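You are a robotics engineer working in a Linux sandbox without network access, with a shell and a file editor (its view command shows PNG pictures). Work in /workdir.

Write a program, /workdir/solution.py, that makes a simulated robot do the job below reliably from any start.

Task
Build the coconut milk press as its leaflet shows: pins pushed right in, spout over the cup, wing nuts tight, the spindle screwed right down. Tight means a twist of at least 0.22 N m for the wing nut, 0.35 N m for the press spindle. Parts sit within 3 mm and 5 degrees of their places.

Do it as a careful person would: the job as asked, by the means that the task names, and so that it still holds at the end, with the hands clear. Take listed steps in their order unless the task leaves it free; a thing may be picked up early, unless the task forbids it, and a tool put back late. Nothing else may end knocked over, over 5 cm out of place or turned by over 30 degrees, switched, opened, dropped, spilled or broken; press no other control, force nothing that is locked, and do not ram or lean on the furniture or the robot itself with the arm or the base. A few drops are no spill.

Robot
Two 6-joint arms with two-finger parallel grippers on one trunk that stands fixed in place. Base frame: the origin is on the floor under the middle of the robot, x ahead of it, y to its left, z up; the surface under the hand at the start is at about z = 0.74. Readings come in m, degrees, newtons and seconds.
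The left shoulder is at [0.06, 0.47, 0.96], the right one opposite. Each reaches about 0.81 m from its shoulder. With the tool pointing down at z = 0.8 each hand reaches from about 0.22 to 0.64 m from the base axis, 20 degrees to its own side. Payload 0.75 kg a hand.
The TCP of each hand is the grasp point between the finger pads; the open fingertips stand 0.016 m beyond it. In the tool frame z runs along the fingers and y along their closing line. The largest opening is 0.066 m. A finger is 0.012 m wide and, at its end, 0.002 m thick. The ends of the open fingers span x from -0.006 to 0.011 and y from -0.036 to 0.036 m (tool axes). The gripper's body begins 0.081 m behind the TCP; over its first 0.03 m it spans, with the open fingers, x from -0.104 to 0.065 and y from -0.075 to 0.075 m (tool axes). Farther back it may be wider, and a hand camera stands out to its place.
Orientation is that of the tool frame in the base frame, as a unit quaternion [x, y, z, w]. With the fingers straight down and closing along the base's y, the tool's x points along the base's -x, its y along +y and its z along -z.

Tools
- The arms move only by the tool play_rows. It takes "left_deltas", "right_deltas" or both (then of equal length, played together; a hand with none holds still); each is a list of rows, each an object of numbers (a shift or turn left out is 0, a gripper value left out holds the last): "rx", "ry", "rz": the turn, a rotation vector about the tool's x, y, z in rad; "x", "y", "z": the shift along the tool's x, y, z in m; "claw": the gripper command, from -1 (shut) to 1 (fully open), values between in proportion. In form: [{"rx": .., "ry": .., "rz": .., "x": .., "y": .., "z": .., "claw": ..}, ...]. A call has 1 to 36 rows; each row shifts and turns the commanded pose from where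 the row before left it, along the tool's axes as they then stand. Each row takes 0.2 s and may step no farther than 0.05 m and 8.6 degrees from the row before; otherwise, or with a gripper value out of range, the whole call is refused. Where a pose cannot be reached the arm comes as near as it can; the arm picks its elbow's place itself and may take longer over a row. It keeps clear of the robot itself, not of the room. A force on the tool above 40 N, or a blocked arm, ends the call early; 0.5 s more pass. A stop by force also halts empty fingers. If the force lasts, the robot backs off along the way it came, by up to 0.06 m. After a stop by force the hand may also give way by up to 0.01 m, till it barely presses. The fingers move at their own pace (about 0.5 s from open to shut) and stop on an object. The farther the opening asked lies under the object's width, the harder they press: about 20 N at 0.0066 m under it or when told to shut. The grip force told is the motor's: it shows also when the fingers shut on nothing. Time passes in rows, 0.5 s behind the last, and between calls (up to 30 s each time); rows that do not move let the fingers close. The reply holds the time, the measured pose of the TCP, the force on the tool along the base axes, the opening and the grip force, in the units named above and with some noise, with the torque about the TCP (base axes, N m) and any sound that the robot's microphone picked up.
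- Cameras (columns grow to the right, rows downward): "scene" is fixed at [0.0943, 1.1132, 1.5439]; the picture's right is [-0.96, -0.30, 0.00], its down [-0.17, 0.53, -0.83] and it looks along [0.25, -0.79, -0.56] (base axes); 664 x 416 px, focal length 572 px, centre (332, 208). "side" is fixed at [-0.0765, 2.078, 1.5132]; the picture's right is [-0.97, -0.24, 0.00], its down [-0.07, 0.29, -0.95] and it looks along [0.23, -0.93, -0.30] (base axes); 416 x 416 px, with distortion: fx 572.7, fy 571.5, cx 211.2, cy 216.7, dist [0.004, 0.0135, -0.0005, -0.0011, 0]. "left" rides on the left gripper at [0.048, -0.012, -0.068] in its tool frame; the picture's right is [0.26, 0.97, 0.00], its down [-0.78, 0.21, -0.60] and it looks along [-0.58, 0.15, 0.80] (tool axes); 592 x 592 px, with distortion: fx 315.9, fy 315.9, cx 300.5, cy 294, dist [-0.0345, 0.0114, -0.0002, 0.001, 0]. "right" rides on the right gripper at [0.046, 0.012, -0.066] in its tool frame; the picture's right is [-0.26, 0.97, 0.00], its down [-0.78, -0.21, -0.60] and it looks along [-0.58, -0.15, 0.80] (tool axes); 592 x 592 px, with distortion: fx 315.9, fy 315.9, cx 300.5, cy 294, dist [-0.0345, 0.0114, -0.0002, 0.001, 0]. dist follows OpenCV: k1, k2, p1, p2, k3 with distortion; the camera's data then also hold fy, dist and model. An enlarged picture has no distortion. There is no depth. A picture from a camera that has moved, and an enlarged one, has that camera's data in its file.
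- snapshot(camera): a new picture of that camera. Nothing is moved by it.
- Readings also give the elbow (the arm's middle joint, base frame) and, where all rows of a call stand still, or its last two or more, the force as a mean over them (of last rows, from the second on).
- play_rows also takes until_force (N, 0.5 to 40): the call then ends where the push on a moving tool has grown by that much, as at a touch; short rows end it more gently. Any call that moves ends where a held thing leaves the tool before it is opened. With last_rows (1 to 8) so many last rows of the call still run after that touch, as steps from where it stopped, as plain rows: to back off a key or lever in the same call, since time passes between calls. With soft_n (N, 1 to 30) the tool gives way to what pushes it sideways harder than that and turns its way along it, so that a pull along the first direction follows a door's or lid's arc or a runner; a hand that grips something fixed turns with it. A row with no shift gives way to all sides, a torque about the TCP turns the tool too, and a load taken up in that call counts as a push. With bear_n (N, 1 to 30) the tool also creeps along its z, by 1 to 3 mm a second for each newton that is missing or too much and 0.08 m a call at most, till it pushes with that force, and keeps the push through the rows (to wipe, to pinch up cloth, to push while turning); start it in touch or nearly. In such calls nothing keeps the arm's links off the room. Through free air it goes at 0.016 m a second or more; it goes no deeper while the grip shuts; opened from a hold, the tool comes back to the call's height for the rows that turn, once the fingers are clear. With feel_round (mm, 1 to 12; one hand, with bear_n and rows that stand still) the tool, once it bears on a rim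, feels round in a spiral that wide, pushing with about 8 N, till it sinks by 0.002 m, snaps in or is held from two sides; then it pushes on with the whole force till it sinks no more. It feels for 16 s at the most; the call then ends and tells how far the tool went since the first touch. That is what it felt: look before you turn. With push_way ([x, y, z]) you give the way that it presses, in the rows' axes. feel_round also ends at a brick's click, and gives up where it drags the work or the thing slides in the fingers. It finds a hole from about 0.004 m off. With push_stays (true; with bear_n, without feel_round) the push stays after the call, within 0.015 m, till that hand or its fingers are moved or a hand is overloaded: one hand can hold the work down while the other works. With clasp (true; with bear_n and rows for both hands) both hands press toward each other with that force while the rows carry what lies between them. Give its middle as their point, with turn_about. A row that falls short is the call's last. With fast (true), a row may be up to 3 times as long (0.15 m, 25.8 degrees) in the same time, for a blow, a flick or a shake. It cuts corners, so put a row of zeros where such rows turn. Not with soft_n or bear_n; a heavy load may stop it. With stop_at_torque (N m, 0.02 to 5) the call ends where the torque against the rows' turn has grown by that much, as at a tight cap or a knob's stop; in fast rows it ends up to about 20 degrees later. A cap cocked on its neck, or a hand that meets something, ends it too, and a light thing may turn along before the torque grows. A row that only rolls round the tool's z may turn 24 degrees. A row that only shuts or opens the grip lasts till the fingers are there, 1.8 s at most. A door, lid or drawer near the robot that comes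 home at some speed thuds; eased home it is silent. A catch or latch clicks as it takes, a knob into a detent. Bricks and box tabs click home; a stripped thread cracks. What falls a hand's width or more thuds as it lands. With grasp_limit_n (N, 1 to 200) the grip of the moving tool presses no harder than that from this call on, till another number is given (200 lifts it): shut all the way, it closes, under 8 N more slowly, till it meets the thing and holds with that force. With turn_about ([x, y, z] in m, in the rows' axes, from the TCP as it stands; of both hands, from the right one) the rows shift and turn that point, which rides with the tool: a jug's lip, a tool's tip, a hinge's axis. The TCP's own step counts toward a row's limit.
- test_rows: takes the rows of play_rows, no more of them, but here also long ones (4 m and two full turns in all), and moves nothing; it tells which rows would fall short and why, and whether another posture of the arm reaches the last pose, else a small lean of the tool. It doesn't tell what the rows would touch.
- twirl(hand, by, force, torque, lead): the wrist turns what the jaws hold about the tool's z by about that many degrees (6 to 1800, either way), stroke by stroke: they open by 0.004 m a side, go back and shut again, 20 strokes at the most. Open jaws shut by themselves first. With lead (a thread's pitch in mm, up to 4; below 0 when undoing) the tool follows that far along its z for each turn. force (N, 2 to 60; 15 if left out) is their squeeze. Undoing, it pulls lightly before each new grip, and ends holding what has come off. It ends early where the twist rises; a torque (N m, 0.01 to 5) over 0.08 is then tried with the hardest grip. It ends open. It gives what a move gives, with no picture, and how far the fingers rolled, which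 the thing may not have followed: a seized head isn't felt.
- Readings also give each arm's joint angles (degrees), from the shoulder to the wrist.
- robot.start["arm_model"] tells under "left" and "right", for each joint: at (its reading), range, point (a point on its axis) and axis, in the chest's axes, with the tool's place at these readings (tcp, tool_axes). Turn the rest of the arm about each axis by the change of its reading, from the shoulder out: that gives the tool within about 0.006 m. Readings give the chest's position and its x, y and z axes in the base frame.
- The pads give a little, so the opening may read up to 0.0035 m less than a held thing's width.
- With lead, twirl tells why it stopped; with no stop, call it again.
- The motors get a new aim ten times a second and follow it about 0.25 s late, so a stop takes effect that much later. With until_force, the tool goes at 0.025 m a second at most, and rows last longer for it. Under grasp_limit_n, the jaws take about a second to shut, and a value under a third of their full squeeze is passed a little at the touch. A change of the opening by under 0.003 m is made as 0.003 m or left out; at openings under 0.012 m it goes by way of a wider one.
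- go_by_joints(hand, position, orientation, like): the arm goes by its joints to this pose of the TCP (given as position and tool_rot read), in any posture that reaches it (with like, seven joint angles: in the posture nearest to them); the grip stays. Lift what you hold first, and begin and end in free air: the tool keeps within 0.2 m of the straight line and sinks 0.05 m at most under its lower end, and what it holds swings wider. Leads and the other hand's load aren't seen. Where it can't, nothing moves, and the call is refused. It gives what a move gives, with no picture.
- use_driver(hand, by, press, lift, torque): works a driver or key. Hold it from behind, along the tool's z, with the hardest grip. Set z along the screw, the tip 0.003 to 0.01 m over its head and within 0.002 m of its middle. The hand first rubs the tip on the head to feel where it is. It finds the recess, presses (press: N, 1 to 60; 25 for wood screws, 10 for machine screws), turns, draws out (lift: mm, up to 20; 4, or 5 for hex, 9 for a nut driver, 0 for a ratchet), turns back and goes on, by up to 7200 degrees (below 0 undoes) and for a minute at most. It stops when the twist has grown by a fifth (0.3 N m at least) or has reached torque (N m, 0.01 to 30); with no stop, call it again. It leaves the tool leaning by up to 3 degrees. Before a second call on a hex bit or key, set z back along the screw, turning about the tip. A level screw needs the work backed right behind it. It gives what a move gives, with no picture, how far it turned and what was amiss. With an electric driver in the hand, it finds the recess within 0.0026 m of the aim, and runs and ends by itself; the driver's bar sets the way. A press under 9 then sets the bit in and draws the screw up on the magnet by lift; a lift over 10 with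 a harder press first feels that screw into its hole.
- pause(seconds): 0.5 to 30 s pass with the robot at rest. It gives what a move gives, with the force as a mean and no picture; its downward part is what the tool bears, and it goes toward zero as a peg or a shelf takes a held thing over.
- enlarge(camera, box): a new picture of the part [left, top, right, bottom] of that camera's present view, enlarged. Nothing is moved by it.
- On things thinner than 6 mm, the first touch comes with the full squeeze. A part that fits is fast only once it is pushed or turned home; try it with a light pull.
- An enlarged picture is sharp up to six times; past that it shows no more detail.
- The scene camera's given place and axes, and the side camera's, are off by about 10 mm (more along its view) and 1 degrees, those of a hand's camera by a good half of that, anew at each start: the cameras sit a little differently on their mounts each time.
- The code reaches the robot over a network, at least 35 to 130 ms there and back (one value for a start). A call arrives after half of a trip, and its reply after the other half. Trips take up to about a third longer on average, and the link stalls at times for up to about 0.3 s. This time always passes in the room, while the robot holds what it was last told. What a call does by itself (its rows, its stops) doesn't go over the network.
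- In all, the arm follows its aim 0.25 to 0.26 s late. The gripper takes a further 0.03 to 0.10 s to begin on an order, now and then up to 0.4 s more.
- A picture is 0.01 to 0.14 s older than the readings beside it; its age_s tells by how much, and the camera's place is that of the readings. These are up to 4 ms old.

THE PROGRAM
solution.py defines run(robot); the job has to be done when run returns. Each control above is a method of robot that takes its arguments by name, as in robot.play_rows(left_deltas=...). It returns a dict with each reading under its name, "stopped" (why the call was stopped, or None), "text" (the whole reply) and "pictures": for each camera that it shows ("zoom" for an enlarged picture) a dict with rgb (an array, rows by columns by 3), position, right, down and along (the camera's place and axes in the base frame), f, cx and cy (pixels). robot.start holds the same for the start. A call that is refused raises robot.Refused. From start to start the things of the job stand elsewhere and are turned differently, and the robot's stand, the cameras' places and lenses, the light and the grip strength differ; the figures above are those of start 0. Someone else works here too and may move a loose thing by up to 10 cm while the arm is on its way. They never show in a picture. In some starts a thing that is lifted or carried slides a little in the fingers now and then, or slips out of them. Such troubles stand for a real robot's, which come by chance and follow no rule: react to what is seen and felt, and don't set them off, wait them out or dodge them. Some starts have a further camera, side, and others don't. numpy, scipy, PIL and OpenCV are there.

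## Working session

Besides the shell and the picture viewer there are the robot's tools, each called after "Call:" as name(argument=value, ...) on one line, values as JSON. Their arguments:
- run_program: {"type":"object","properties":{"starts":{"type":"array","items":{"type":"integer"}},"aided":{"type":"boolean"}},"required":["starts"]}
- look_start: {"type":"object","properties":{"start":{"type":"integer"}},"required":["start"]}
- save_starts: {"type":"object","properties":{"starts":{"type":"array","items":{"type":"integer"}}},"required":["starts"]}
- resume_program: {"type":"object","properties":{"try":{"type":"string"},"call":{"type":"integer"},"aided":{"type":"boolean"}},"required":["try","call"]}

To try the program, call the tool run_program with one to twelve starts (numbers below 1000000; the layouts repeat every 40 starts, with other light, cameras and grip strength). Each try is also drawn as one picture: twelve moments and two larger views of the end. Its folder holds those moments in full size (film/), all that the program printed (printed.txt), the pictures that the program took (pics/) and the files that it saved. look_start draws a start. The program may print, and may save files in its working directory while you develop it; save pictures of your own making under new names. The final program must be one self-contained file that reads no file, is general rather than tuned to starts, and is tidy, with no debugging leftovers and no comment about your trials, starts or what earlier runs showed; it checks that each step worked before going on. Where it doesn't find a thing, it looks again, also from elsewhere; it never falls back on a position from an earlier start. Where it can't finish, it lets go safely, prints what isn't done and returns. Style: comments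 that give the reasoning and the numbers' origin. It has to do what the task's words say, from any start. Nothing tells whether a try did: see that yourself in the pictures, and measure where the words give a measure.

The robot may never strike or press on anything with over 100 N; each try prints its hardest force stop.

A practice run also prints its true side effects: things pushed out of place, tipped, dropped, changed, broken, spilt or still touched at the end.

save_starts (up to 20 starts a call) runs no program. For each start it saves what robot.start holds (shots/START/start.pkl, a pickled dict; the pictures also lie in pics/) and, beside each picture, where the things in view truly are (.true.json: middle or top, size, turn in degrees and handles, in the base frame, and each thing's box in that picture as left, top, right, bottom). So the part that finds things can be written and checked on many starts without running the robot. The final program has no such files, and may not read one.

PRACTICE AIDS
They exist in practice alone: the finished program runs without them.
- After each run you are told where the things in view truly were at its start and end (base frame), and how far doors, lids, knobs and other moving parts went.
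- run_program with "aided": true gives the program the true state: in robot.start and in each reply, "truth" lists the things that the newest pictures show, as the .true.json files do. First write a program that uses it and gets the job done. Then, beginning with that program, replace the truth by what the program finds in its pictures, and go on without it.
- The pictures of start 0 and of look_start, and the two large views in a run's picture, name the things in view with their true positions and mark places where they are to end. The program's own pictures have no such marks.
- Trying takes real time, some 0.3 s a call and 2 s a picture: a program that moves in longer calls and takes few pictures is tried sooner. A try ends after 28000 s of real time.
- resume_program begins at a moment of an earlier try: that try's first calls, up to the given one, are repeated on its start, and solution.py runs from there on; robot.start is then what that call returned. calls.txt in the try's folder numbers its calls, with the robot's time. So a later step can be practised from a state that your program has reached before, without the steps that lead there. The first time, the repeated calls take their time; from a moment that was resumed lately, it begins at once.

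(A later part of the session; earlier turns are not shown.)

```bash
cd /workdir/src; cat 00_head.py 45_things.py
```

```text
"""Build the coconut milk press with two soft-jointed arms and their hand cameras."""
import contextlib
import functools
import itertools
import time

import cv2
import numpy as np
from scipy.linalg import block_diag
from scipy.spatial import ConvexHull
from scipy.spatial.distance import cdist

DEG = np.pi / 180
MM = 1e-3
X, Y, Z = np.eye(3)
HANDS = ("left", "right")


# ---------------------------------------------------------------- geometry
# A pose is a 4 x 4 matrix. A small change of a pose is six numbers: a shift and a rotation
# vector, both along the axes of the frame that the pose is given in.

norm = np.linalg.norm


def unit(v):
    v = np.asarray(v, float)
    return v / np.maximum(norm(v, axis=-1, keepdims=True), 1e-12)


def cross(a, b):
    """Cross product along the last axis; several times quicker than numpy's on small arrays."""
    a, b = np.asarray(a, float), np.asarray(b, float)
    return a[..., [1, 2, 0]] * b[..., [2, 0, 1]] - a[..., [2, 0, 1]] * b[..., [1, 2, 0]]


def rot(v):
    """Matrix of a rotation vector."""
    return cv2.Rodrigues(np.array(v, float))[0]


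def rotvec(R):
    """Rotation vector of a matrix."""
    v = np.array([R[2, 1] - R[1, 2], R[0, 2] - R[2, 0], R[1, 0] - R[0, 1]]) / 2
    s, c = norm(v), (np.trace(R[:3, :3]) - 1) / 2
    if c < -0.99:
        return cv2.Rodrigues(np.array(R[:3, :3]))[0].ravel()
    return v * (np.arctan2(s, c) / s) if s > 1e-12 else v


def pose(R=None, p=(0, 0, 0)):
    T = np.eye(4)
    if R is not None:
        T[:3, :3] = R
    T[:3, 3] = p
    return T


def shift(x=0.0, y=0.0, z=0.0):
    return pose(None, (x, y, z))


def turn(axis, angle):
    return pose(rot(np.asarray(axis, float) * angle))


def inv(T):
    return pose(T[:3, :3].T, -T[:3, :3].T @ T[:3, 3])


def around(T, point, v):
    """One pose or many, turned by the rotation vector v about a point."""
    return pose(rot(v), point - rot(v) @ point) @ T


def carry(T, points):
    """Points taken out of the frame T."""
    return np.asarray(points, float) @ T[:3, :3].T + T[:3, 3]


def placed(T, balls):
    """Balls (x, y, z, radius) taken out of one frame T or many."""
    centres = balls[:, :3] @ np.swapaxes(T[..., :3, :3], -1, -2) + T[..., None, :3, 3]
    return np.concatenate([centres, np.broadcast_to(balls[:, 3:], centres.shape[:-1] + (1,))], -1)


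def moved(T, by):
    """One pose or many, shifted along the outer axes."""
    T = np.array(T)
    T[..., :3, 3] += by
    return T


def nudged(T, change, about=None):
    """T after a small change whose rotation is about a point (T's origin if none is given)."""
    about = T[:3, 3] if about is None else about
    R = rot(change[3:])
    return pose(R @ T[:3, :3], about + R @ (T[:3, 3] - about) + change[:3])


def change(A, B, point=(0, 0, 0)):
    """The small change that takes A to B, told at a point of the moving body."""
    return np.r_[carry(B, point) - carry(A, point), rotvec(B[:3, :3] @ A[:3, :3].T)]


def between(A, B, t):
    return nudged(A, change(A, B) * t)


def angle(a, b):
    return float(np.arctan2(norm(cross(a, b)), np.dot(a, b)))


def swing(a, b):
    """The shortest rotation that takes direction a to direction b."""
    return rot(unit(cross(a, b)) * angle(a, b))


def heading(v):
    return float(np.arctan2(v[1], v[0]))


def wrap(a, period=2 * np.pi):
    return (a + period / 2) % period - period / 2


def level(a):
    """The level unit vector with this heading."""
    return np.array([np.cos(a), np.sin(a), 0.0])


def frame(z, y, p=(0, 0, 0)):
    """The pose with this z axis whose y axis lies as near as it can to the given one."""
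    z = unit(z)
    x = unit(cross(y, z))
    return pose(np.column_stack([x, cross(z, x), z]), p)


def spread(shift_mm, turn_deg):
    """Covariance of a pose from standard deviations, one for all axes or one for each."""
    return np.diag(np.r_[np.ones(3) * shift_mm * MM, np.ones(3) * turn_deg * DEG] ** 2)


def lever(arm):
    """The matrix that tells a small change at a point so far from where it was told."""
    return np.block([[np.eye(3), cross(np.eye(3), arm).T], [np.zeros((3, 3)), np.eye(3)]])


def turned(cov, R):
    """A pose covariance taken out of the axes R."""
    M = np.kron(np.eye(2), R[:3, :3])
    return M @ cov @ M.T


# ---------------------------------------------------------------- kinds of things, and things

PAD_X = 3.8  # the middle of a fingertip along the tool's x, mm


class Bite:
    """A way to hold a part: the tool's pose G in the part's frame, the point between the pads,
    the part's width there and the opening to come with (mm), and a penalty for weak holds."""

    def __init__(self, G, centre, width, opening, penalty):
        self.G, self.centre, self.width, self.opening, self.penalty = G, centre, width, opening, penalty


class Kind:
    """A sort of thing. It looks the same after each of so many turns about its z; weight is the
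    height of its centre of mass (mm), squeeze the limit of the grip on it (N). One that 'stands'
    is upright unless it has fallen. The points 'paint' (mm) lie in its part of that colour. Bright
    steel mirrors the table and shows only some of its edges: that share is its clarity. play is
    how loosely it sits in the press (mm, degrees)."""

    def __init__(self, name, shape, turns=1, weight=0, count=1, stands=True, squeeze=200, colour=None, paint=(),
                 clarity=1.0, play=(0.8, 0.5)):
        self.name, self.shape, self.count, self.stands, self.squeeze = name, shape, count, stands, squeeze
        self.colour, self.paint, self.clarity, self.play = colour, np.array(paint) * MM, clarity, play
        self.weight = weight * MM * Z
        self.symmetries = np.array([turn(Z, 2 * np.pi * k / turns) for k in range(turns)])
        self.balls = part_balls(shape) if len(shape.points) else None
        self.bites = []

    def bite(self, centre, closing, width, depth, room=6, penalty=0.0, floor=None):
        """Allow all directions of the fingers round a closing line that let them come straight in,
        with so much room at each side, till their tips are 'depth' past the centre. Beside a low
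        wall they go on down till they touch the height 'floor'."""
        centre, closing = np.array(centre) * MM, unit(closing)
        opening = int(min(width + 2 * room, WIDEST / MM))
        first = unit(cross(closing, X)) if abs(closing[2]) > 0.9 else -Z
        for a, side in itertools.product(np.arange(0, 360, 10) * DEG, (1, -1)):
            G = frame(rot(closing * a) @ first, side * closing, centre) @ shift(-PAD_X * MM, 0, (depth - TIP) * MM)
            way_in = np.array([G @ shift(z=-back * MM) for back in (0, 6, 12, 20, 30)])
            coming = placed(way_in, hand_balls(opening)).reshape(-1, 4)
            shut = placed(G, hand_balls(int(np.ceil(width))))
            gaps = [(self.shape.gap(balls[:, :3]) - balls[:, 3]).min() for balls in (coming, shut)]
            lenses = self.shape.gap(carry(G, np.array([[47, y, -67] for y in (-12, 12)]) * MM)).min()
            if gaps[0] > 2.5 * MM and gaps[1] > -1.2 * MM and lenses > 32 * MM:  # nearer things blind the camera
                sink = floor * MM - (shut[:, 2] - shut[:, 3]).min() - MM if floor else 0
                self.bites.append(Bite(moved(G, sink * Z), centre, width, opening, penalty))
        return self

    def rests(self):
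        """The poses in which it stays on a level top at z = 0, upright first if that is one."""
        hull, rests = ConvexHull(self.shape.corners), []
        for plane in sorted(hull.equations, key=lambda p: p[2]):
            down = plane[:3]
            foot = self.weight - (down @ self.weight + plane[3]) * down
            stands = (hull.equations @ [*foot, 1]).max() < 0.02 * MM
            if stands and all((self.symmetries[:, :3, :3] @ -R[2, :3] @ down).max() < np.cos(12 * DEG) for R in rests):
                R = swing(down, -Z) if down[2] < 0.999 else rot(np.pi * X)
                rests.append(pose(R, -R @ foot))
        return rests


ROUND = 24  # a round part is tried at so many turns

BASE = Kind("base", base_shape())
for _a in np.arange(0, 360, 30) * DEG:
    BASE.bite(41.2 * level(_a) + 54 * Z, level(_a), 21.5, 2, penalty=0.5, floor=RECESS_Z)
for _a in np.arange(120, 241, 30) * DEG:
    BASE.bite(30.5 * level(_a) + (CUP_X, 0, 20), level(_a), 3, 1, penalty=1.5, floor=PLATE)
for _y in (POST_Y, -POST_Y):
    BASE.bite((1.85, _y, 34), X, 36.3, 7)
BOARD_PAINT = [(x, y, 8) for x in range(-135, 136, 45) for y in range(-110, 111, 44)]
FRAME_BOARD = Kind("frame board", board_shape(True), colour="wood", paint=BOARD_PAINT)
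BASKET_BOARD = Kind("basket board", board_shape(False), 2, colour="wood", paint=BOARD_PAINT)
LEAFLET = Kind("leaflet", leaflet_shape())
# The cup is thin plastic, so it gets less than half of the full squeeze.
CUP = Kind("cup", cup_shape(), ROUND, 15, squeeze=8).bite((0, 0, 26), Y, 54, 9)
PAN = Kind("pan", pan_shape(), 1, 12, play=(0.6, (0.4, 0.4, 2)))
for _a in np.arange(-150, 151, 15) * DEG:
    PAN.bite(58.5 * level(_a) + 24 * Z, level(_a), 3, 7, room=5)
BASKET = Kind("basket", basket_shape(), ROUND, 32).bite((0, 41.5, 54), Y, 2, 10, room=8)
PLUNGER = Kind("plunger", plunger_shape(), ROUND, 20).bite((0, 0, 60), Y, 22, 10)
POST = Kind("post", post_shape(), 2, 75, 2, clarity=0.9, play=((1, 1, 0.4), (1, 1, 1.5)))
for _closing in (X, Y):  # the lower the hold, the less a knock on the foot swings the post
    POST.bite((0, 0, 85), _closing, 16, 9).bite((0, 0, 115), _closing, 16, 9, penalty=0.4)
PIN = Kind("pin", pin_shape(), 8, -6, 2, False, colour="brass", paint=[(0, 0, z) for z in (-16, -12, -8, -4)])
PIN.bite((0, 0, -13), Y, 14.3, 3)
CROSSHEAD = Kind("crosshead", crosshead_shape(), 2, 9, colour="red",
                 paint=[(x, y, 12) for x in (-8, 8) for y in (-90, -65, -40, 40, 65, 90)], play=((2, 2, 0.5), (0.3, 0.3, 1.2)))
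CROSSHEAD.bite((0, 0, 9), X, 34, 5)
NUT = Kind("wing nut", nut_shape(), 2, 9, 2, False, colour="brass",
           paint=[(s * x, s * y, z) for s in (1, -1) for x, y, z in ((14, 0, 15), (6.5, 0, 6), (0, 6.5, 6))])
NUT.bite((0, 0, 7.5), Y, 17.8, 4, room=5).bite((0, 0, 19), X, 41.5, 4)
SPINDLE = Kind("spindle", spindle_shape(), 2, 58, stands=False, clarity=0.78, colour="black",
               paint=[(0, s * y, 77) for s in (1, -1) for y in (37, 42, 47)])
SPINDLE.bite((0, 0, 50), Y, 24, 6).bite((0, 0, 60), X, 24, 8)
FIXTURES = (FRAME_BOARD, BASKET_BOARD, LEAFLET)
PARTS = (PAN, CROSSHEAD, POST, BASKET, PLUNGER, CUP, SPINDLE, PIN, NUT)
# The level tops that parts can lie on: two corners and the height.
TOPS = {kind: (np.array([-0.15, -0.125]), np.array([0.15, 0.125]), BOARD) for kind in (FRAME_BOARD, BASKET_BOARD)}
TOPS[BASE] = np.array([-0.129, -0.101]), np.array([0.065, 0.101]), PLATE * MM
# Where parts may stand in the frame board's holders.
HOLDERS = {POST: [[shift(100 * MM, y * MM, BOARD)] for y in (85, 25)],
           SPINDLE: [[shift(85 * MM, -60 * MM, 9.6 * MM) @ turn(Z, a * DEG) for a in range(0, 180, 12)]]}


class Thing:
    """A thing in the room. Its pose 'local' is relative to its anchor: the arm that holds it, the
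    thing that it sits in, or none."""

    def __init__(self, kind, T):
        self.kind, self.shape, self.name = kind, kind.shape, kind.name
        self.anchor, self.local = None, T
        self.seat = None  # the name of its place in the press, once it is there

    @property
    def T(self):
        return self.local if self.anchor is None else self.anchor.T @ self.local

    @T.setter
    def T(self, T):
        self.local = T if self.anchor is None else inv(self.anchor.T) @ T

    @property
    def middle(self):
        return carry(self.T, self.shape.middle)

    def attach(self, anchor):
        T = self.T
        self.anchor = anchor
        self.T = T


class Lost(Trouble):
    """A thing isn't where it was thought to be."""

    def __init__(self, thing):
        super().__init__(f"the {thing.name} isn't where it was seen")
        self.thing = thing


def obstacle(name, *box):
    """A box (mm, base frame) to keep out of."""
    return Thing(Kind(name, box_shape(*box)), np.eye(4))
```

```bash
cd /workdir/src; cat 70_plan.py 50_rig.py
```

```text
# ---------------------------------------------------------------- choosing holds

HOVER = 0.045  # the open hand waits this far behind a hold, where its camera sees the part
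TWIST = 60 * DEG  # a thread is turned so far before it is let go: twice what it takes to catch


class Seat:
    """A place in the press. place() gives the part's pose there, and any of so many turns about
    its z will do. It goes in along 'way', with its point 'tip' first (part's frame, mm), for the
    last 'depth' mm. The guides are the things that it has to meet; it stays with the first.
    It is pushed with 'force' (N) at most, and wriggled in circles of 'wriggle' mm if it sticks.
    From there a part with a thread is screwed down by 'travel' mm."""

    def __init__(self, name, kind, place, guides, depth, turns=None, tip=(0, 0, 0), way=-Z, radius=0.05,
                 force=6.0, wriggle=1.0, travel=0.0):
        self.name, self.kind, self.place, self.guides = name, kind, place, guides
        self.depth, self.tip, self.way, self.radius = depth * MM, np.array(tip) * MM, way, radius
        self.force, self.wriggle, self.travel = force, wriggle * MM, travel * MM
        self.turns = kind.symmetries if turns is None else np.array([turn(Z, 2 * np.pi * k / turns) for k in range(turns)])

    @property
    def inward(self):
        return self.place()[:3, :3] @ self.way

    def variant(self, T):
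        """The allowed turn that comes nearest to the pose T."""
        return min(self.turns, key=lambda S: norm(change(self.place() @ S, T)[3:]))

    def short(self, thing):
        """How far a part still has to go."""
        return (carry(self.place(), self.tip) - carry(thing.T, self.tip)) @ self.inward


class Spot:
    """Poses of a part (n, 4, 4) at which a hand is to take or leave it, with the way that the part
    comes out from there. Tells what each bite costs there, for either arm."""

    def __init__(self, rig, thing, poses, out=0.03 * Z, twist=0.0, push=0 * Z):
        self.rig, self.thing, self.poses, self.out, self.twist, self.push = rig, thing, poses, out, twist, push

    def stations(self, G):
        """The tool's poses on the way to and from the holds G: with the part, then without."""
        turned_on = [around(G, self.poses[0][:3, 3], -Z * a) for a in np.linspace(0, self.twist, 4)[1:] if a]
        last = turned_on[-1] if turned_on else G
        return np.stack([moved(G, self.out), G, *turned_on, last @ shift(z=-0.4 * HOVER), last @ shift(z=-HOVER)], -3)

    def bounds(self, arm, grips):
        """The cost of reach alone, for each pose (rows) and grip (columns)."""
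        q = arm.posture(self.stations(self.poses[:, None] @ grips), rough=True)
        jumps = np.nan_to_num(np.abs(np.diff(q, axis=-2))).max((-1, -2)) > np.pi  # past a joint's stop
        # The first joint is soft: on a lever of 0.45 m it gives 20 N, on one of 0.6 m only 12 N.
        weak = (max(abs(cross(self.poses[0][:3, 3] - arm.shoulder, self.push)[2]) - 0.42, 0) / 0.07) ** 2
        return np.where(jumps, np.inf, strain(q).max(-1) + 0.15 * np.nan_to_num(np.abs(q[..., 1, 3])) + weak)

    def best(self, arm, grip, opening, bounds):
        """The least whole cost of a grip, and the pose that it belongs to."""
        order = [i for i in np.argsort(bounds)[:8] if np.isfinite(bounds[i])]
        if not order:
            return np.inf, None
        T = self.stations(self.poses[order] @ grip)
        balls = np.concatenate([arm.chain(arm.posture(T, rough=True)).balls(), placed(T, hand_balls(opening))], -2)
        stout = balls[0, 0, :, 3] > 14 * MM  # the hand's body needs more room than its fingers
        fingers, body = (self.rig.room(balls[:, :, part], skip=[self.thing]).min(1) for part in (~stout, stout))
        tight = 2 * np.clip(1 - fingers / (9 * MM), 0, 1) ** 2 + 2 * np.clip(1 - body / (18 * MM), 0, 1) ** 2
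        cost = np.where((fingers > 0.5 * MM) & (body > 2 * MM), bounds[order] + tight, np.inf)
        return cost.min(), self.poses[order[cost.argmin()]] if np.isfinite(cost.min()) else None


class Plan:
    """Take a part, which lies at the pose 'start', with this arm and bite, and leave it at 'end'."""

    def __init__(self, cost, arm=None, bite=None, start=None, end=None):
        self.cost, self.arm, self.bite, self.start, self.end = cost, arm, bite, start, end


class Planner:
    def __init__(self, rig):
        self.rig = rig

    def source(self, thing, T=None):
        """Where a part is taken from. One that stands in a hole comes out along its axis."""
        T, out = thing.T if T is None else T, 0.03 * Z
        if thing.kind in (POST, SPINDLE, PLUNGER) and T[2, 2] > 0.9:
            sunk = self.rig.room(placed(T, np.array([[0, 0, z, 0] for z in np.arange(5, 70, 5) * MM])), skip=[thing])
            out = T[:3, 2] * (0.075 if sunk < 0.015 else 0.03)
        return Spot(self.rig, thing, T @ thing.kind.symmetries, out)

    def target(self, thing, seat):
        return Spot(self.rig, thing, seat.place() @ seat.turns, -seat.inward * (seat.depth + 0.014),
                    TWIST * bool(seat.travel), seat.inward * (seat.kind is PIN))

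    def move(self, source, target, arms=None, bites=None, limit=np.inf):
        """The cheapest way to take a part from one Spot to another in one hold."""
        bites = bites or source.thing.kind.bites
        grips, penalties = np.array([b.G for b in bites]), np.array([b.penalty for b in bites])
        plan = Plan(limit)
        for arm in arms or self.rig.arms:
            here, there = source.bounds(arm, grips), target.bounds(arm, grips)
            least = here.min(0) + there.min(0) + penalties
            for i in np.argsort(least):
                if least[i] >= plan.cost:
                    break
                first, start = source.best(arm, grips[i], bites[i].opening, here[:, i])
                if first + there[:, i].min() + penalties[i] < plan.cost:
                    second, end = target.best(arm, grips[i], bites[i].opening, there[:, i])
                    if first + second + penalties[i] < plan.cost:
                        plan = Plan(first + second + penalties[i], arm, bites[i], start, end)
        return plan

    def onward(self, arm, spot, extra=0.0):
        """The best of a Spot's poses for the part that an arm holds already; None if none will do."""
        grip = inv(arm.held.local)
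        return spot.best(arm, grip, arm.bite.opening, spot.bounds(arm, grip[None])[:, 0] + extra)[1]

    def aside(self, arm):
        """A pose in which a held part can be put down: one that it rests in, or else as it hangs."""
        thing = arm.held
        hanging = pose(thing.T[:3, :3])
        for rests in (None, [moved(hanging, -carry(hanging, thing.shape.corners)[:, 2].min() * Z)]):
            poses = np.array([T @ S for T, S in zip(self.free_places(thing, rests=rests), itertools.cycle(thing.kind.symmetries))])
            if len(poses):
                extra = norm(poses[:, :3, 3] - thing.T[:3, 3], axis=1) + (poses @ inv(thing.local))[:, 2, 2]
                if (T := self.onward(arm, Spot(self.rig, thing, poses), extra)) is not None:
                    return T
        raise Trouble(f"there is no room to put the {thing.name} down")

    def usable(self, spot, most=40):
        """For each arm, the best bites that work at a Spot, and what they cost."""
        bites = spot.thing.kind.bites
        usable = {}
        for arm in self.rig.arms:
            bounds = spot.bounds(arm, np.array([b.G for b in bites]))
            costs = [spot.best(arm, b.G, b.opening, bounds[:, i])[0] + b.penalty for i, b in enumerate(bites)]
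            usable[arm] = [(costs[i], bites[i]) for i in np.argsort(costs)[:most] if np.isfinite(costs[i])]
        return usable

    def free_places(self, thing, keep_off=None, rests=None):
        """Poses in which a part can be put down: flat on one top, and well clear of the rest.
        The table is sure to be there only between the boards' outer edges."""
        rig, kind = self.rig, thing.kind
        corners = np.vstack([carry(t.T, t.shape.corners) for t in rig.things if t.kind in TOPS])
        heights = np.array([carry(rest, kind.weight)[2] for rest in kind.rests])
        if not rests:
            rests = kind.rests[:1] if kind.stands and kind is not POST else [r for r, h in zip(kind.rests, heights) if h < 1.1 * heights.min()]
        rim = (kind.shape.size + 0.01) * np.array([level(a) for a in np.arange(12) * np.pi / 6] + [0 * X])
        places = []
        for x, y in itertools.product(*(np.arange(a, b, 0.03) for a, b in zip(corners.min(0)[:2], corners.max(0)[:2]))):
            tops = rig.top([x, y, 0] + rim)
            ball = np.array([[x, y, tops[0] + kind.shape.size + 0.02, kind.shape.size + 0.015]])
            low = np.column_stack([[x, y, tops[0] + 0.004] + rim * 1.3, np.zeros(len(rim))])
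            if np.ptp(tops) == 0 and rig.room(np.vstack([ball, low]), skip=[thing]) > 0.003 and not (keep_off and keep_off(np.array([x, y, 0]))):
                places.append(np.array([x, y, tops[0]]))
        random = np.random.default_rng(0)
        return [lying(kind, rests[random.integers(len(rests))], random.uniform(0, 2 * np.pi), places[random.integers(len(places))])
                for _ in range(400 if places else 0)]

    def detour(self, source, target=None, keep_off=None):
        """Where no one hold will do: the cheapest way to put the part down so that it can be taken
        anew to the target. With no target, any easy place nearby will do."""
        thing = source.thing
        ends = [self.usable(spot) for spot in (source, target) if spot]
        rated = []
        for T in self.free_places(thing, keep_off):
            spot = self.source(thing, T)
            costs = [min([np.min(spot.bounds(arm, np.array([b.G for _, b in usable])).min(0) + [c for c, _ in usable])
                          for arm, usable in end.items() if usable], default=np.inf) for end in ends]
            rated.append((sum(costs) + norm(T[:3, 3] - thing.T[:3, 3]) + norm(T[:3, 3] - (target or source).poses[0][:3, 3]), spot))
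        best = Plan(np.inf)
        for least, spot in sorted(rated, key=lambda r: r[0])[:25]:
            if least < best.cost + 0.5:
                plan = self.move(source, spot, bites=[b for usable in ends[0].values() for _, b in usable])
                if plan.arm and target:
                    plan.cost += self.move(spot, target, bites=[b for usable in ends[1].values() for _, b in usable]).cost
                best = min(best, plan, key=lambda p: p.cost)
        return best


# ---------------------------------------------------------------- both arms in the room

MARGIN = 0.025  # room kept on the way; the arm cuts corners by less than that


class Rig:
    """Both arms, the things that they know of, and safe ways between those."""

    def __init__(self, robot):
        self.robot = robot
        self.arms = [Arm(self, name) for name in HANDS]
        self.things = [obstacle("robot's platform", -500, 175, -800, 800, 0, 840)]

    def call(self, method, **arguments):
        try:
            reply = getattr(self.robot, method)(**arguments)
        except self.robot.Refused as refusal:
            raise Trouble(f"{method} was refused: {refusal}") from None
        if method != "enlarge":
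            for arm in self.arms:
                arm.read(reply)
        return reply

    def other(self, arm):
        return self.arms[arm is self.arms[0]]

    def standing(self, skip=()):
        return [t for t in self.things if t not in skip and t.anchor not in self.arms]

    def top(self, points, inset=0.0):
        """Height of the level top under each point: the table's, a board's or the base plate's."""
        points = np.asarray(points)
        heights = np.full(points.shape[:-1], TABLE)
        for thing in self.things:
            if thing.kind in TOPS:
                low, high, height = TOPS[thing.kind]
                local = carry(inv(thing.T), points)[..., :2]
                heights[((local > low + inset) & (local < high - inset)).all(-1)] = TABLE + height
        return heights

    def room(self, balls, skip=(), arm=None):
        """The least gap, 40 mm at most, that each set of balls leaves to the table, to the standing
        things and, if an arm is named, to that arm."""
        centres, radii = balls[..., :3].reshape(-1, 3), balls[..., 3].ravel()
        gap = np.minimum(centres[:, 2] - TABLE, radii + 0.04)
        for thing in self.standing(skip):
            T = thing.T
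            corners = carry(T, thing.shape.corners)
            near = np.flatnonzero(centres[:, 2] - gap < corners[:, 2].max())
            outside = np.maximum(corners.min(0) - centres[near], centres[near] - corners.max(0)).max(1)
            near = near[outside < gap[near]]
            if len(near):
                gap[near] = np.minimum(gap[near], thing.shape.gap((centres[near] - T[:3, 3]) @ T[:3, :3]))
        if arm:
            others = arm.balls()
            others = others[others[:, 3] > 0.008]
            others = np.vstack([others, [*arm.T[:3, 3], 0.02 + arm.width / 2]])
            # The robot keeps its arms farther apart than they need to be.
            gap = np.minimum(gap, (cdist(centres, others[:, :3]) - others[:, 3]).min(1) - 0.015)
        return (gap - radii).reshape(balls.shape[:-1]).min(-1)

    def way_out(self, arm, q):
        """Readings along a straight way from a cramped posture into the open: the way with most room."""
        T = arm.chain(q).T
        ways = [Z, -T[:3, 2], unit(Z - T[:3, 2])] + [unit(level(a) + up * Z) for a in np.arange(12) * np.pi / 6 for up in (0.1, 1)]
        far = np.arange(0, 0.2, 0.008)
        paths = arm.posture([[moved(T, way * f) for f in far] for way in ways])
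        reached = np.isfinite(strain(paths)) & (np.abs(paths - q).max(-1) < 90 * DEG)
        room = np.where(reached, self.room(arm.balls(np.nan_to_num(paths)), arm=self.other(arm)), -1)
        worth = np.minimum.accumulate(room + 0.003 * (far < 0.01), 1) + 0.5 * np.minimum(room, MARGIN) - 0.02 * far
        way, steps = np.unravel_index(worth.argmax(), worth.shape)
        return paths[way, :steps + 1]

    def route(self, arm, goal, margin=MARGIN, start=None):
        """Corners of a way, straight in the joints, on which the arm keeps a margin."""
        start, other = arm.q if start is None else start, self.other(arm)
        ends = arm.chain(np.array([start, goal])).T[:, :3, 3]
        end_room = self.room(arm.balls(np.array([start, goal])), arm=other)
        if end_room[1] < 0:
            return None

        def raised(q):
            """Fifteen stops near a posture: above it, nearer the shoulder, and back along the tool."""
            T = arm.chain(q).T
            inward = unit((arm.shoulder - T[:3, 3]) * [1, 1, 0])
            ways = [up * Z + back * inward for up in (0.04, 0.09, 0.15, 0.24) for back in (0, 0.05, 0.12)]
            return arm.posture([moved(T, way) for way in ways + [-back * T[:3, 2] for back in (0.04, 0.08, 0.13)]])

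        stops = np.vstack([start, goal, raised(start), raised(goal), raised((start + goal) / 2), self.rest(arm)])
        good = np.flatnonzero(np.isfinite(strain(stops[2:]))) + 2
        firsts, lasts = good[good < 17], good[(good >= 17) & (good < 32)]
        ways = [(0, 1)] + [(0, i, 1) for i in good] + [(0, i, j, 1) for i in good for j in good if i < 17 <= j or j < 32 <= i and j >= 17]
        ways += [(0, i, len(stops) - 1, j, 1) for i in firsts for j in lasts]

        @functools.cache
        def length(i, j):
            return np.abs((stops[i] - stops[j]) * [0.5, 0.5, 0.4, 0.2, 0.2, 0.12]).sum() + 0.05

        @functools.cache
        def free(i, j):
            path = np.linspace(stops[i], stops[j], int(length(i, j) / 0.025) + 2)
            far = norm(arm.chain(path).T[:, None, :3, 3] - ends, axis=2)
            # The margin tapers off toward ends that lie nearer than that to something.
            need = np.minimum(margin, (end_room - 2 * MM + 0.15 * far).min(1))
            return np.isfinite(strain(path[1:-1])[far[1:-1, 0] > 0.05]).all() and (self.room(arm.balls(path), arm=other) >= need).all()

        for way in sorted(ways, key=lambda way: sum(map(length, way, way[1:]))):
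            if all(map(free, way, way[1:])):
                return stops[list(way)]
        return None

    def rest(self, arm):
        """The posture in which an arm is out of the other's way: high up on its own side."""
        return arm.posture(frame(-Z + 0.3 * X, Y, (0.33, 0.47 * arm.side, 1.1)))

    def travel(self, arm, goal, make_way=True):
        if arm.adrift:
            arm.take_aim()
        corners, step, first, last = self.route(arm, goal), 0.035, [], []
        if corners is None and make_way:
            self.park(self.other(arm))
            corners = self.route(arm, goal)
        if corners is None and self.room(arm.balls(goal), arm=self.other(arm)) > 0:
            first, last = self.way_out(arm, arm.q), self.way_out(arm, goal)[::-1]
            corners = self.route(arm, last[0], start=first[-1])
            if corners is None:  # slower, it cuts corners less
                corners, step = self.route(arm, last[0], MARGIN / 3, first[-1]), 0.012
        if corners is None:
            raise Trouble(f"the {arm.name} arm has no free way")
        if len(first) > 1:
            arm.run(first, step=0.008)
        arm.run(*(np.linspace(a, b, 30) for a, b in zip(corners, corners[1:])), step=step)
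        if len(last) > 1:
            arm.settle(arm.chain(last[0]).T, within=2 * MM, tries=2)
            arm.run(last, step=0.008)

    def park(self, arm):
        if np.abs(arm.q - self.rest(arm)).max() > 5 * DEG:
            self.travel(arm, self.rest(arm), make_way=False)
```

```bash
cd /workdir/src; cat 75_hands.py 80_tow.py
```

```text
# ---------------------------------------------------------------- taking, fitting and leaving parts

class Hands:
    def __init__(self, rig, eyes, finder):
        self.rig, self.eyes, self.finder = rig, eyes, finder

    def reach(self, arm, T, back):
        """Bring the tool to the pose T by way of a point so far behind it."""
        self.rig.travel(arm, arm.posture(moved(T, back)))
        arm.line(T)

    def close_on(self, plan, thing):
        """Put the fingers round a part, after a last look at it, and shut them."""
        arm, bite, kind = plan.arm, plan.bite, thing.kind
        thing.T, arm.tried = plan.start, (kind, bite)
        if arm.width < WIDEST - 3 * MM:
            arm.grip(WIDEST)
        self.rig.travel(arm, arm.posture(thing.T @ bite.G @ shift(z=-HOVER)))
        view = self.eyes.look(arm, thing.middle, thing.shape.size + 0.02)
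        if thing.anchor is None and kind is not BASE:
            fit = self.finder.close_fit(view, kind, thing.T, self.eyes.blinds(thing))
        else:
            fit = locate(view, thing.shape, [Fit(thing.T, spread(3, 1.5))], self.eyes.blinds(thing), tries=80)
        self.eyes.drawn.append((view, thing.shape, inv(view.C) @ fit.T))
        off = change(thing.T, fit.T, bite.centre)
        print('   v%d hover %.2f' % (view.n, fit.merit), off / np.repeat([MM, DEG], 3))
        if fit.merit < LIKELY - 0.05:
            raise Lost(thing)
        thing.T = fit.T
        if norm(off[:3]) > 0.012 or norm(off[3:]) > 15 * DEG:
            raise Trouble(f"the {thing.name} lies otherwise than it seemed")
        G = thing.T @ bite.G
        if bite.opening * MM < WIDEST - 3 * MM:
            arm.grip(bite.opening * MM)
        arm.line(G @ shift(z=-0.022))
        arm.settle(G @ shift(z=-0.022), within=1.2 * MM, slack=G[:3, 2], tries=4)
        arm.line(G, step=0.008)
        arm.settle(G, within=1.2 * MM, tries=2)
        if norm(change(arm.T, G)[:3]) > 5 * MM:
            raise Trouble(f"the fingers don't get round the {thing.name}")
        arm.grip(0, grasp_limit_n=kind.squeeze)
        print('   width %.1f of %.1f' % (arm.width / MM, bite.width), change(arm.T, G) / np.repeat([MM, DEG], 3))
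        if not -5 < arm.width / MM - bite.width < 3.5:
            raise Trouble(f"the fingers shut to {arm.width / MM:.0f} mm on the {thing.name}")

    def take(self, plan, thing, out):
        """Pick a part up, and see how it sits in the hand."""
        arm = plan.arm
        self.close_on(plan, thing)
        # The fingers have drawn the part to their middle.
        centre = carry(inv(arm.T) @ thing.T, plan.bite.centre)
        thing.anchor, thing.local, thing.seat = arm, shift(y=-centre[1]) @ inv(arm.T) @ thing.T, None
        arm.held, arm.bite = thing, plan.bite
        if out.any():
            arm.line(moved(arm.T, out), step=0.01)
            self.check_hold(arm)

    def grip_doubt(self, arm, size=1.0):
        """A held part shifts along the pads, and above all swings about the closing line."""
        pivot = lever(arm.held.middle - carry(arm.held.T, arm.bite.centre))
        return pivot @ turned(spread(np.array([1.5, 0.7, 1.5]) * size, np.array([2, 4, 2]) * size), arm.T) @ pivot.T

    def check_hold(self, arm):
        """Measure how a part sits in the hand, which it may have slid in."""
        thing = arm.held
        for size in (1, 3, 7):
            before = thing.local
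            gauge = Gauge(self.eyes, arm, thing.middle, {thing: self.grip_doubt(arm, size)})
            gauge.take(self.eyes.look(arm, thing.middle, thing.shape.size + 0.005))
            if gauge.scores[thing] > LIKELY:
                return
            thing.local = before
        gauge = Gauge(self.eyes, arm, thing.middle, {thing: self.grip_doubt(arm, 2)})
        gauge.take(self.eyes.watch([self.rig.other(arm)], thing.middle, thing.shape.size + 0.015, 0.3, 30, [thing]))
        if gauge.scores[thing] < LIKELY:
            raise Trouble(f"the {thing.name} doesn't show in the hand")

    def leave(self, arm, anchor=None):
        """Let go of a part where it is, and draw the hand back."""
        thing = arm.held
        arm.relax()
        thing.attach(anchor)
        arm.held = arm.tried = None
        arm.grip(arm.bite.opening * MM)
        arm.line(arm.T @ shift(z=-HOVER), step=0.012)

    def put_down(self, arm, T):
        """Set the held part down at the pose T. The last 3 mm make sure that it stands."""
        tool = T @ inv(arm.held.local)
        self.reach(arm, moved(tool, 0.008 * Z), 0.022 * Z)
        arm.settle(moved(tool, 0.008 * Z), within=1.5 * MM, tries=3)
        arm.line(moved(tool, -0.003 * Z), step=0.003)
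        self.leave(arm)

    def gauge(self, arm, point, seat, thing, doubt):
        """A Gauge for a part and its seat's guides, which have some play on the base."""
        doubts = {self.finder.base: spread(2.5, 0.5)}
        for guide in reversed(seat.guides):
            doubts.setdefault(guide, spread(*guide.kind.play))
        if seat.kind is NUT:  # the stud has only 0.7 mm of play in the crosshead's hole
            post, crosshead = seat.guides
            post.attach(crosshead)
            hole = lever(post.middle - carry(post.T, (SHOULDER_Z + 16) * MM * Z))
            doubts[post] = hole @ spread((0.5, 0.5, 0.3), (0.8, 0.8, 1.5)) @ hole.T
        return Gauge(self.eyes, arm, point, {**doubts, thing: doubt}, [*seat.guides, thing])

    def line_up(self, arm, seat):
        """Measure a held part and its seat against each other."""
        thing, way = arm.held, seat.inward
        point = carry(thing.T, seat.tip) + (seat.short(thing) - seat.depth) / 2 * way
        gauge = self.gauge(arm, point, seat, thing, self.grip_doubt(arm))
        gauge.take(self.eyes.look(arm, (point + thing.middle) / 2, max(seat.radius, 0.7 * thing.shape.size)))
        for guide in seat.guides if seat.kind is CROSSHEAD else seat.guides[:1]:
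            enough = 0.7 * MM if seat.kind is CROSSHEAD else 0.35 * MM
            doubt = gauge.narrow(thing, guide, way, seat.radius, enough, [self.rig.other(arm)])
            print('   lined up, doubt %.2f' % (doubt / MM), change(thing.T, seat.place() @ seat.variant(thing.T), seat.tip) / np.repeat([MM, DEG], 3))
            if gauge.scores[thing] < 0.45:
                raise Trouble(f"the {thing.name} doesn't show in the hand")
            if doubt > enough + 0.85 * MM:
                raise Lost(self.finder.base)

    @contextlib.contextmanager
    def base_held_down(self, worker, end):
        """A pin takes about as much force as slides the base. So while one arm works its way to the
        pose 'end', the other presses on the plate with 20 N, which about doubles its friction."""
        rig, base, arm = self.rig, self.finder.base, self.rig.other(worker)
        spots = carry(base.T, np.array([(x, y, PLATE) for x, y in itertools.product((50, -110), (-85, -55, 55, 85))]) * MM)
        leans = [-Z] + [level(a) * np.sin(lean) - Z * np.cos(lean) for lean in (20 * DEG, 35 * DEG) for a in np.arange(12) * np.pi / 6]
        T = np.array([frame(z, level(a), p) for p in spots for z in leans for a in np.arange(8) * np.pi / 4]) @ shift(-PAD_X * MM, 0, -TIP * MM)
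        q = arm.posture(moved(T, 0.02 * Z))
        cost = strain(q) + 0.1 * np.nan_to_num(np.abs(q - arm.q)).sum(1) + T[:, 2, 2]
        busy = worker.balls(np.array([worker.q, worker.posture(end)])).reshape(-1, 4)
        busy = busy[busy[:, 3] > 5 * MM]
        for i in np.argsort(cost)[:np.isfinite(cost).sum()]:
            balls = arm.balls(q[i], 0)
            if ((cdist(balls[:, :3], busy[:, :3]) - busy[:, 3]).min(1) - balls[:, 3]).min() > 0.035 and rig.room(balls) > 0.012 and rig.room(
                    arm.balls(arm.posture(moved(T[i], 0.008 * Z)), 0)) > 0.004 and rig.route(arm, q[i]) is not None:
                break
        else:
            print('   no brace')
            yield
            return
        print('   brace', carry(inv(base.T), T[i, :3, 3]) / MM, T[i, :3, 2])
        tip = np.array([PAD_X, 0, TIP]) * MM
        arm.grip(0, grasp_limit_n=200)
        rig.travel(arm, q[i], make_way=False)
        try:
            arm.line(moved(T[i], -2 * MM * Z), step=4 * MM)
            arm.press([arm.T] * 5, [-Z * force for force in (4, 8, 12, 16, 20)], tip)
            print('   braced', change(T[i], arm.T, tip) / np.repeat([MM, DEG], 3), arm.force)
            yield
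        finally:
            worker.relax()
            arm.relax()
            arm.line(moved(arm.T, 0.025 * Z))

    def hook(self, arm, seat, goal):
        """The posts lean in their sockets by up to 3 mm at the top, each its own way. So the crosshead
        goes onto one stud first, tilted, and draws that along till the other hole is over its stud."""
        local, holes = arm.held.local, np.array([POST_Y * Y, -POST_Y * Y]) * MM
        tops = sorted((carry(post.T, STUD_TOP * MM * Z) for post in seat.guides), key=lambda top: norm(top - carry(goal, holes[0])))
        print('   studs apart %.1f' % (norm(tops[0] - tops[1]) / MM))

        def over(T, i, height):
            return moved(T, tops[i] + height * MM * Z - carry(T, holes[i])) @ inv(local)

        tilted = goal @ turn(X, -3 * DEG)  # the second hole stands 8.4 mm higher than the first
        for i, height, lowered in ((0, 2.5, tilted), (1, 3.4, goal)):
            arm.line(over(tilted, i, height), step=5 * MM)
            arm.settle(over(tilted, i, height), carry(local, holes[i]), slack=Z, tries=8 - 4 * i)
            arm.line(over(lowered, i, -5), step=1.5 * MM)

    def insert(self, arm, seat, goal):
        """Push the held part into its seat. Gives how far it stays short."""
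        thing, way = arm.held, seat.inward
        tip, across = carry(thing.local, seat.tip), frame(way, goal[:3, 1])[:3, :2].T

        def tool(short, aside=np.zeros(2)):
            return moved(goal, aside @ across - short * way) @ inv(thing.local)

        if seat.kind is CROSSHEAD:
            self.hook(arm, seat, goal)
        elif seat.short(thing) > seat.depth:
            arm.line(tool(seat.depth + 2.5 * MM), about=tip)
            arm.settle(tool(seat.depth + 2.5 * MM), tip, slack=way)
            arm.line(tool(max(seat.depth - 7 * MM, -2 * MM)), step=2.5 * MM)
        # A pin is a push fit: at the end it gets a little more force than it slid with.
        force, firm, aside, stalls = 0.0, 10.0 * (seat.kind is PIN), np.zeros(2), 0
        short = min(seat.short(thing) + 3 * MM, seat.depth)
        for _ in range(40):
            before, short = short, seat.short(thing)
            off = across @ change(thing.T, goal, seat.tip)[:3]
            print('      F %.0f short %.1f' % (force, short / MM), off / MM, arm.force)
            inside, moving = short < max(seat.depth - 4.5 * MM, 1.5 * MM), before - short > 0.8 * MM
            home = short < (2 * MM if force >= 3 and not moving else 1.2 * MM)
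            if stalls == 2 or home and force >= firm:
                break
            if inside and moving and not force and not firm and short > 2 * MM:
                arm.line(tool(-2 * MM), step=4 * MM)
                continue
            if firm and short > 2.5 * MM:
                firm = min(force + 2.5, seat.force)
            if not moving or not force or home:
                most = seat.force if inside else min(seat.force, 11)  # on a rim, more would only shove the base
                stalls += force >= most
                force = min(force + 1 + seat.force / 15, most)
            # On the rim it is steered back to the middle; a wriggle helps it over chamfers and friction.
            aside = aside * 0.5 if inside else np.clip(aside + 0.6 * off, -2.5 * MM, 2.5 * MM)
            radius = (seat.wriggle if force > 2 else MM) + stalls * MM
            circle = [] if moving or home else [radius * level(a)[:2] for a in np.arange(6) * np.pi / 3]
            poses = [tool(short - 2 * MM, aside + step) for step in (*circle, 0, 0)]
            arm.press(poses, [force * way] * len(poses), tip)
        return short

    def start_thread(self, arm, seat, goal):
        """Turn a nut or the spindle a little under a light push. Once its thread has caught, it
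        doesn't follow the hand up."""
        tip = carry(arm.held.local, seat.tip)
        poses = [around(goal, goal[:3, 3], -Z * a) @ inv(arm.held.local) for a in np.linspace(0, TWIST, 13)]
        arm.press(poses, [-3 * Z] * len(poses), tip)
        low = arm.T
        arm.trace([moved(low, up * MM * Z) for up in (3, 6, 9)])
        rise = change(low, arm.T, tip)[2]
        print('   thread: short %.1f rise %.1f' % ((carry(low, tip) - goal[:3, 3])[2] / MM, rise / MM), arm.force)
        if rise < 4 * MM:
            arm.trace([low])
        return rise < 4 * MM

    def fit(self, arm, seat, end):
        """Bring the held part to its seat, where it is to have about the pose 'end', and put it in.
        A pin or a thread that has been started goes on from where it is."""
        thing, variant = arm.held, seat.variant(end)

        def before():
            return moved(seat.place() @ variant, -seat.inward * (seat.depth + 0.008)) @ inv(thing.local)

        def started():
            off = change(thing.T, seat.place(), seat.tip)[:3]
            return norm(cross(off, seat.inward)) < 4 * MM and seat.short(thing) < seat.depth - (12 * MM if seat.kind is PIN else 0)

        if not started():
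            self.reach(arm, before(), -0.006 * seat.inward)
        for _ in range(3):
            self.line_up(arm, seat)
            goal = seat.place() @ variant
            with self.base_held_down(arm, goal @ inv(thing.local)) if seat.kind is PIN else contextlib.nullcontext():
                try:
                    short = self.insert(arm, seat, goal)
                    if self.start_thread(arm, seat, goal) if seat.travel else short < 2.5 * MM or seat.kind is PIN and started():
                        return
                    arm.line(moved(arm.T, seat.inward * (seat.short(thing) - seat.depth - 0.008)), step=5 * MM)
                except Trouble:
                    if seat.short(thing) < seat.depth - 3 * MM:  # it sticks: better to take it anew
                        self.leave(arm, self.finder.base)
                    raise
            arm.line(before(), step=5 * MM, about=carry(thing.local, seat.tip))
        raise Trouble(f"the {thing.name} doesn't go into its place")

    def back_off(self, arm):
        """After a mishap, get the hand into free air: upward with a part, else back along the fingers."""
        if self.rig.room(arm.balls()) < 0.015:
            arm.relax()
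            if not arm.held:
                arm.grip(arm.width + 0.012)
            arm.line(moved(arm.T, 0.03 * Z) if arm.held else arm.T @ shift(z=-0.035), step=0.008)

    def inspect(self, thing, seat):
        """Look at a part in its seat. Gives how far it is off, as a shift (mm) and a turn (degrees)."""
        for doubt in (spread(1.5, 1.5), spread(7, 8)):
            gauge = self.gauge(None, thing.middle, seat, thing, doubt)
            gauge.narrow(thing, seat.guides[-1], 0 * Z, max(seat.radius, thing.shape.size + 0.01), 0.6 * MM, self.rig.arms)
            off = change(seat.place() @ shift(z=-seat.travel) @ seat.variant(thing.T), thing.T, thing.shape.middle)
            if len(seat.turns) > 2:  # it may be turned any way about its own axis
                off[3:] = cross(seat.place()[:3, 2], thing.T[:3, 2])
            print('   inspect', thing.name, 'score %.2f' % gauge.scores[thing], off / np.repeat([MM, DEG], 3))
            if gauge.scores[thing] > LIKELY - 0.05:
                return norm(off[:3]) / MM, norm(off[3:]) / DEG
        raise Lost(thing)


# ---------------------------------------------------------------- bringing the base within reach

# The base's friction (N), and the point and radius of gyration of it: measured by pulling at a socket.
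DRAG, DRAG_CENTRE, GYRATION = 12.0, -0.025 * X, 0.095
EASY_REACH = 0.52  # level distance from a shoulder up to which the hand turns freely over the press


class Tower:
    """The nuts and the spindle have to be turned from above, which the arms can do only near the
    robot. So the empty base is first slid nearer, between the boards."""

    def __init__(self, rig, hands, planner):
        self.rig, self.hands, self.planner = rig, hands, planner
        self.base = hands.finder.base
        self.fixed = []  # parts that no hold gets out of the way
        corners = rectangle(-130, 66, -102, 102) * MM
        self.rim = np.array([[*(a + (b - a) * t), 0.004] for a, b in zip(corners, np.roll(corners, -1, 0)) for t in np.arange(16) / 16])

    def awkwardness(self, T):
        """Each screw should be within one arm's easy reach. Leaning, the hand gets about 0.1 m
        farther: that has to do for each board's arm to bring its parts to the farther socket."""
        screws = carry(T, np.array([[0, y, 0] for y in (-POST_Y, 0, POST_Y)]) * MM)
        far = np.array([norm((screws - arm.shoulder)[:, :2], axis=1) for arm in self.rig.arms]) - EASY_REACH
        excess = np.maximum(np.r_[far.min(0), far.max(1) - 0.13], 0)
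        return ((excess / 0.025) ** 2).sum() + (heading(T[:3, 0]) / (15 * DEG)) ** 2

    def course(self, handle, way):
        """The base's poses while one of its points is drawn along a straight way."""
        poses = [self.base.T]
        n = int(norm(way) / 0.025) + 1
        for _ in range(n):
            at = carry(poses[-1], handle)
            arm = (at - carry(poses[-1], DRAG_CENTRE)) * [1, 1, 0]
            poses.append(nudged(poses[-1], np.r_[way, cross(arm, way) / (GYRATION ** 2 + arm @ arm)] / n, at))
        return np.array(poses)

    def in_the_way(self, poses):
        """The things that the base would come near."""
        points = placed(poses[1:], np.column_stack([self.rim, np.zeros(len(self.rim))]))[..., :3].reshape(-1, 3)
        now = carry(self.base.T, self.rim)
        near = []
        for thing in self.rig.standing([self.base]):
            if norm(thing.middle - self.base.middle) < thing.shape.size + 0.35:
                before, after = (thing.shape.gap(carry(inv(thing.T), np.vstack([p, p + 0.008 * Z]))).min() for p in (now, points))
                if after < min(0.03 if thing.kind in (PIN, NUT) else 0.008, before - 0.001):  # fingers need room there
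                    near.append(thing)
        return near

    def choose(self):
        """The best pull as (cost, bite, way, poses, parts to clear away first), or None."""
        rig, base = self.rig, self.base
        boards = [carry(t.T, t.shape.corners)[:, 0].min() for t in rig.things if t.kind in (FRAME_BOARD, BASKET_BOARD)]
        # The table reaches at least as far as the boards do, and the pins need room in front.
        nearest = max(min(boards, default=0.37) + 0.05, 0.385)
        spot = Spot(rig, base, base.T[None], 0 * Z)
        handles = {}
        for arm, usable in self.planner.usable(spot, None).items():
            for cost, bite in usable:
                handles.setdefault(tuple(bite.centre), []).append((cost, arm, bite))
        options = []
        for centre, dx, dy in itertools.product(handles, np.arange(-0.24, 0.01, 0.015), np.arange(-0.12, 0.125, 0.015)):
            poses = self.course(centre, way := np.array([dx, dy, 0]))
            if poses[-1][0, 3] > nearest and abs(heading(poses[-1][:3, 0])) < max(abs(heading(base.T[:3, 0])), 30 * DEG):
                options.append((self.awkwardness(poses[-1]) + 3 * norm(way), handles[centre], poses))
        best = (self.awkwardness(base.T) - 0.8, None, None, None, [])
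        for least, holds, poses in sorted(options, key=lambda o: o[0])[:1500]:
            if least >= best[0]:
                break
            near = self.in_the_way(poses)
            for cost, arm, bite in holds if all(t.kind in PARTS and t not in self.fixed for t in near) else ():
                path = np.unwrap(arm.posture(poses @ bite.G), axis=0)
                cost = least + len(near) + 0.3 * (cost + strain(path).max())
                if cost < best[0] and rig.room(arm.balls(path, bite.opening), [base, *near]).min() > 0.004:
                    best = (cost, arm, bite, poses, near)
        return best[1:]

    def pull(self, arm, bite, poses):
        """The soft arm would trail by some 50 mm under the friction, so it is told the force too."""
        base = self.base
        self.hands.close_on(Plan(0, arm, bite, base.T), base)
        tools = [between(a, b, t) @ inv(poses[0]) @ arm.T for a, b in zip(poses, poses[1:]) for t in (1 / 3, 2 / 3, 1)]
        slide = change(poses[0], poses[-1], DRAG_CENTRE)
        # Pressing down keeps the fingers on a low wall.
        force = DRAG * slide[:3] / np.hypot(norm(slide[:3]), GYRATION * slide[5]) - 4 * Z * (bite.width < 30)
        with contextlib.suppress(Trouble):  # if the base slips or the arm is blocked, this pull is over
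            arm.press([arm.T] * 3 + tools + tools[-1:], [force * min(k / 4, 1) for k in range(1, len(tools) + 5)])
            for _ in range(6):
                behind = (tools[-1] - arm.T)[:3, 3] * [1, 1, 0]
                print('   behind', behind / MM, force, arm.force, arm.T[2, 3] - tools[-1][2, 3])
                if norm(behind) < 8 * MM or behind @ force < 0:
                    break
                force = force + unit(behind) * min(150 * norm(behind), 3)
                arm.press(tools[-1:] * 4, [force] * 4)
        arm.relax()
        arm.tried = None
        along = int(np.argmin([norm((T - arm.T)[:3, 3]) for T in tools]))
        base.T = moved(poses[(along + 2) // 3], (arm.T - tools[along])[:3, 3] * [1, 1, 0])
        arm.grip(bite.opening * MM)
        arm.line(arm.T @ shift(z=-HOVER), step=0.012)
```

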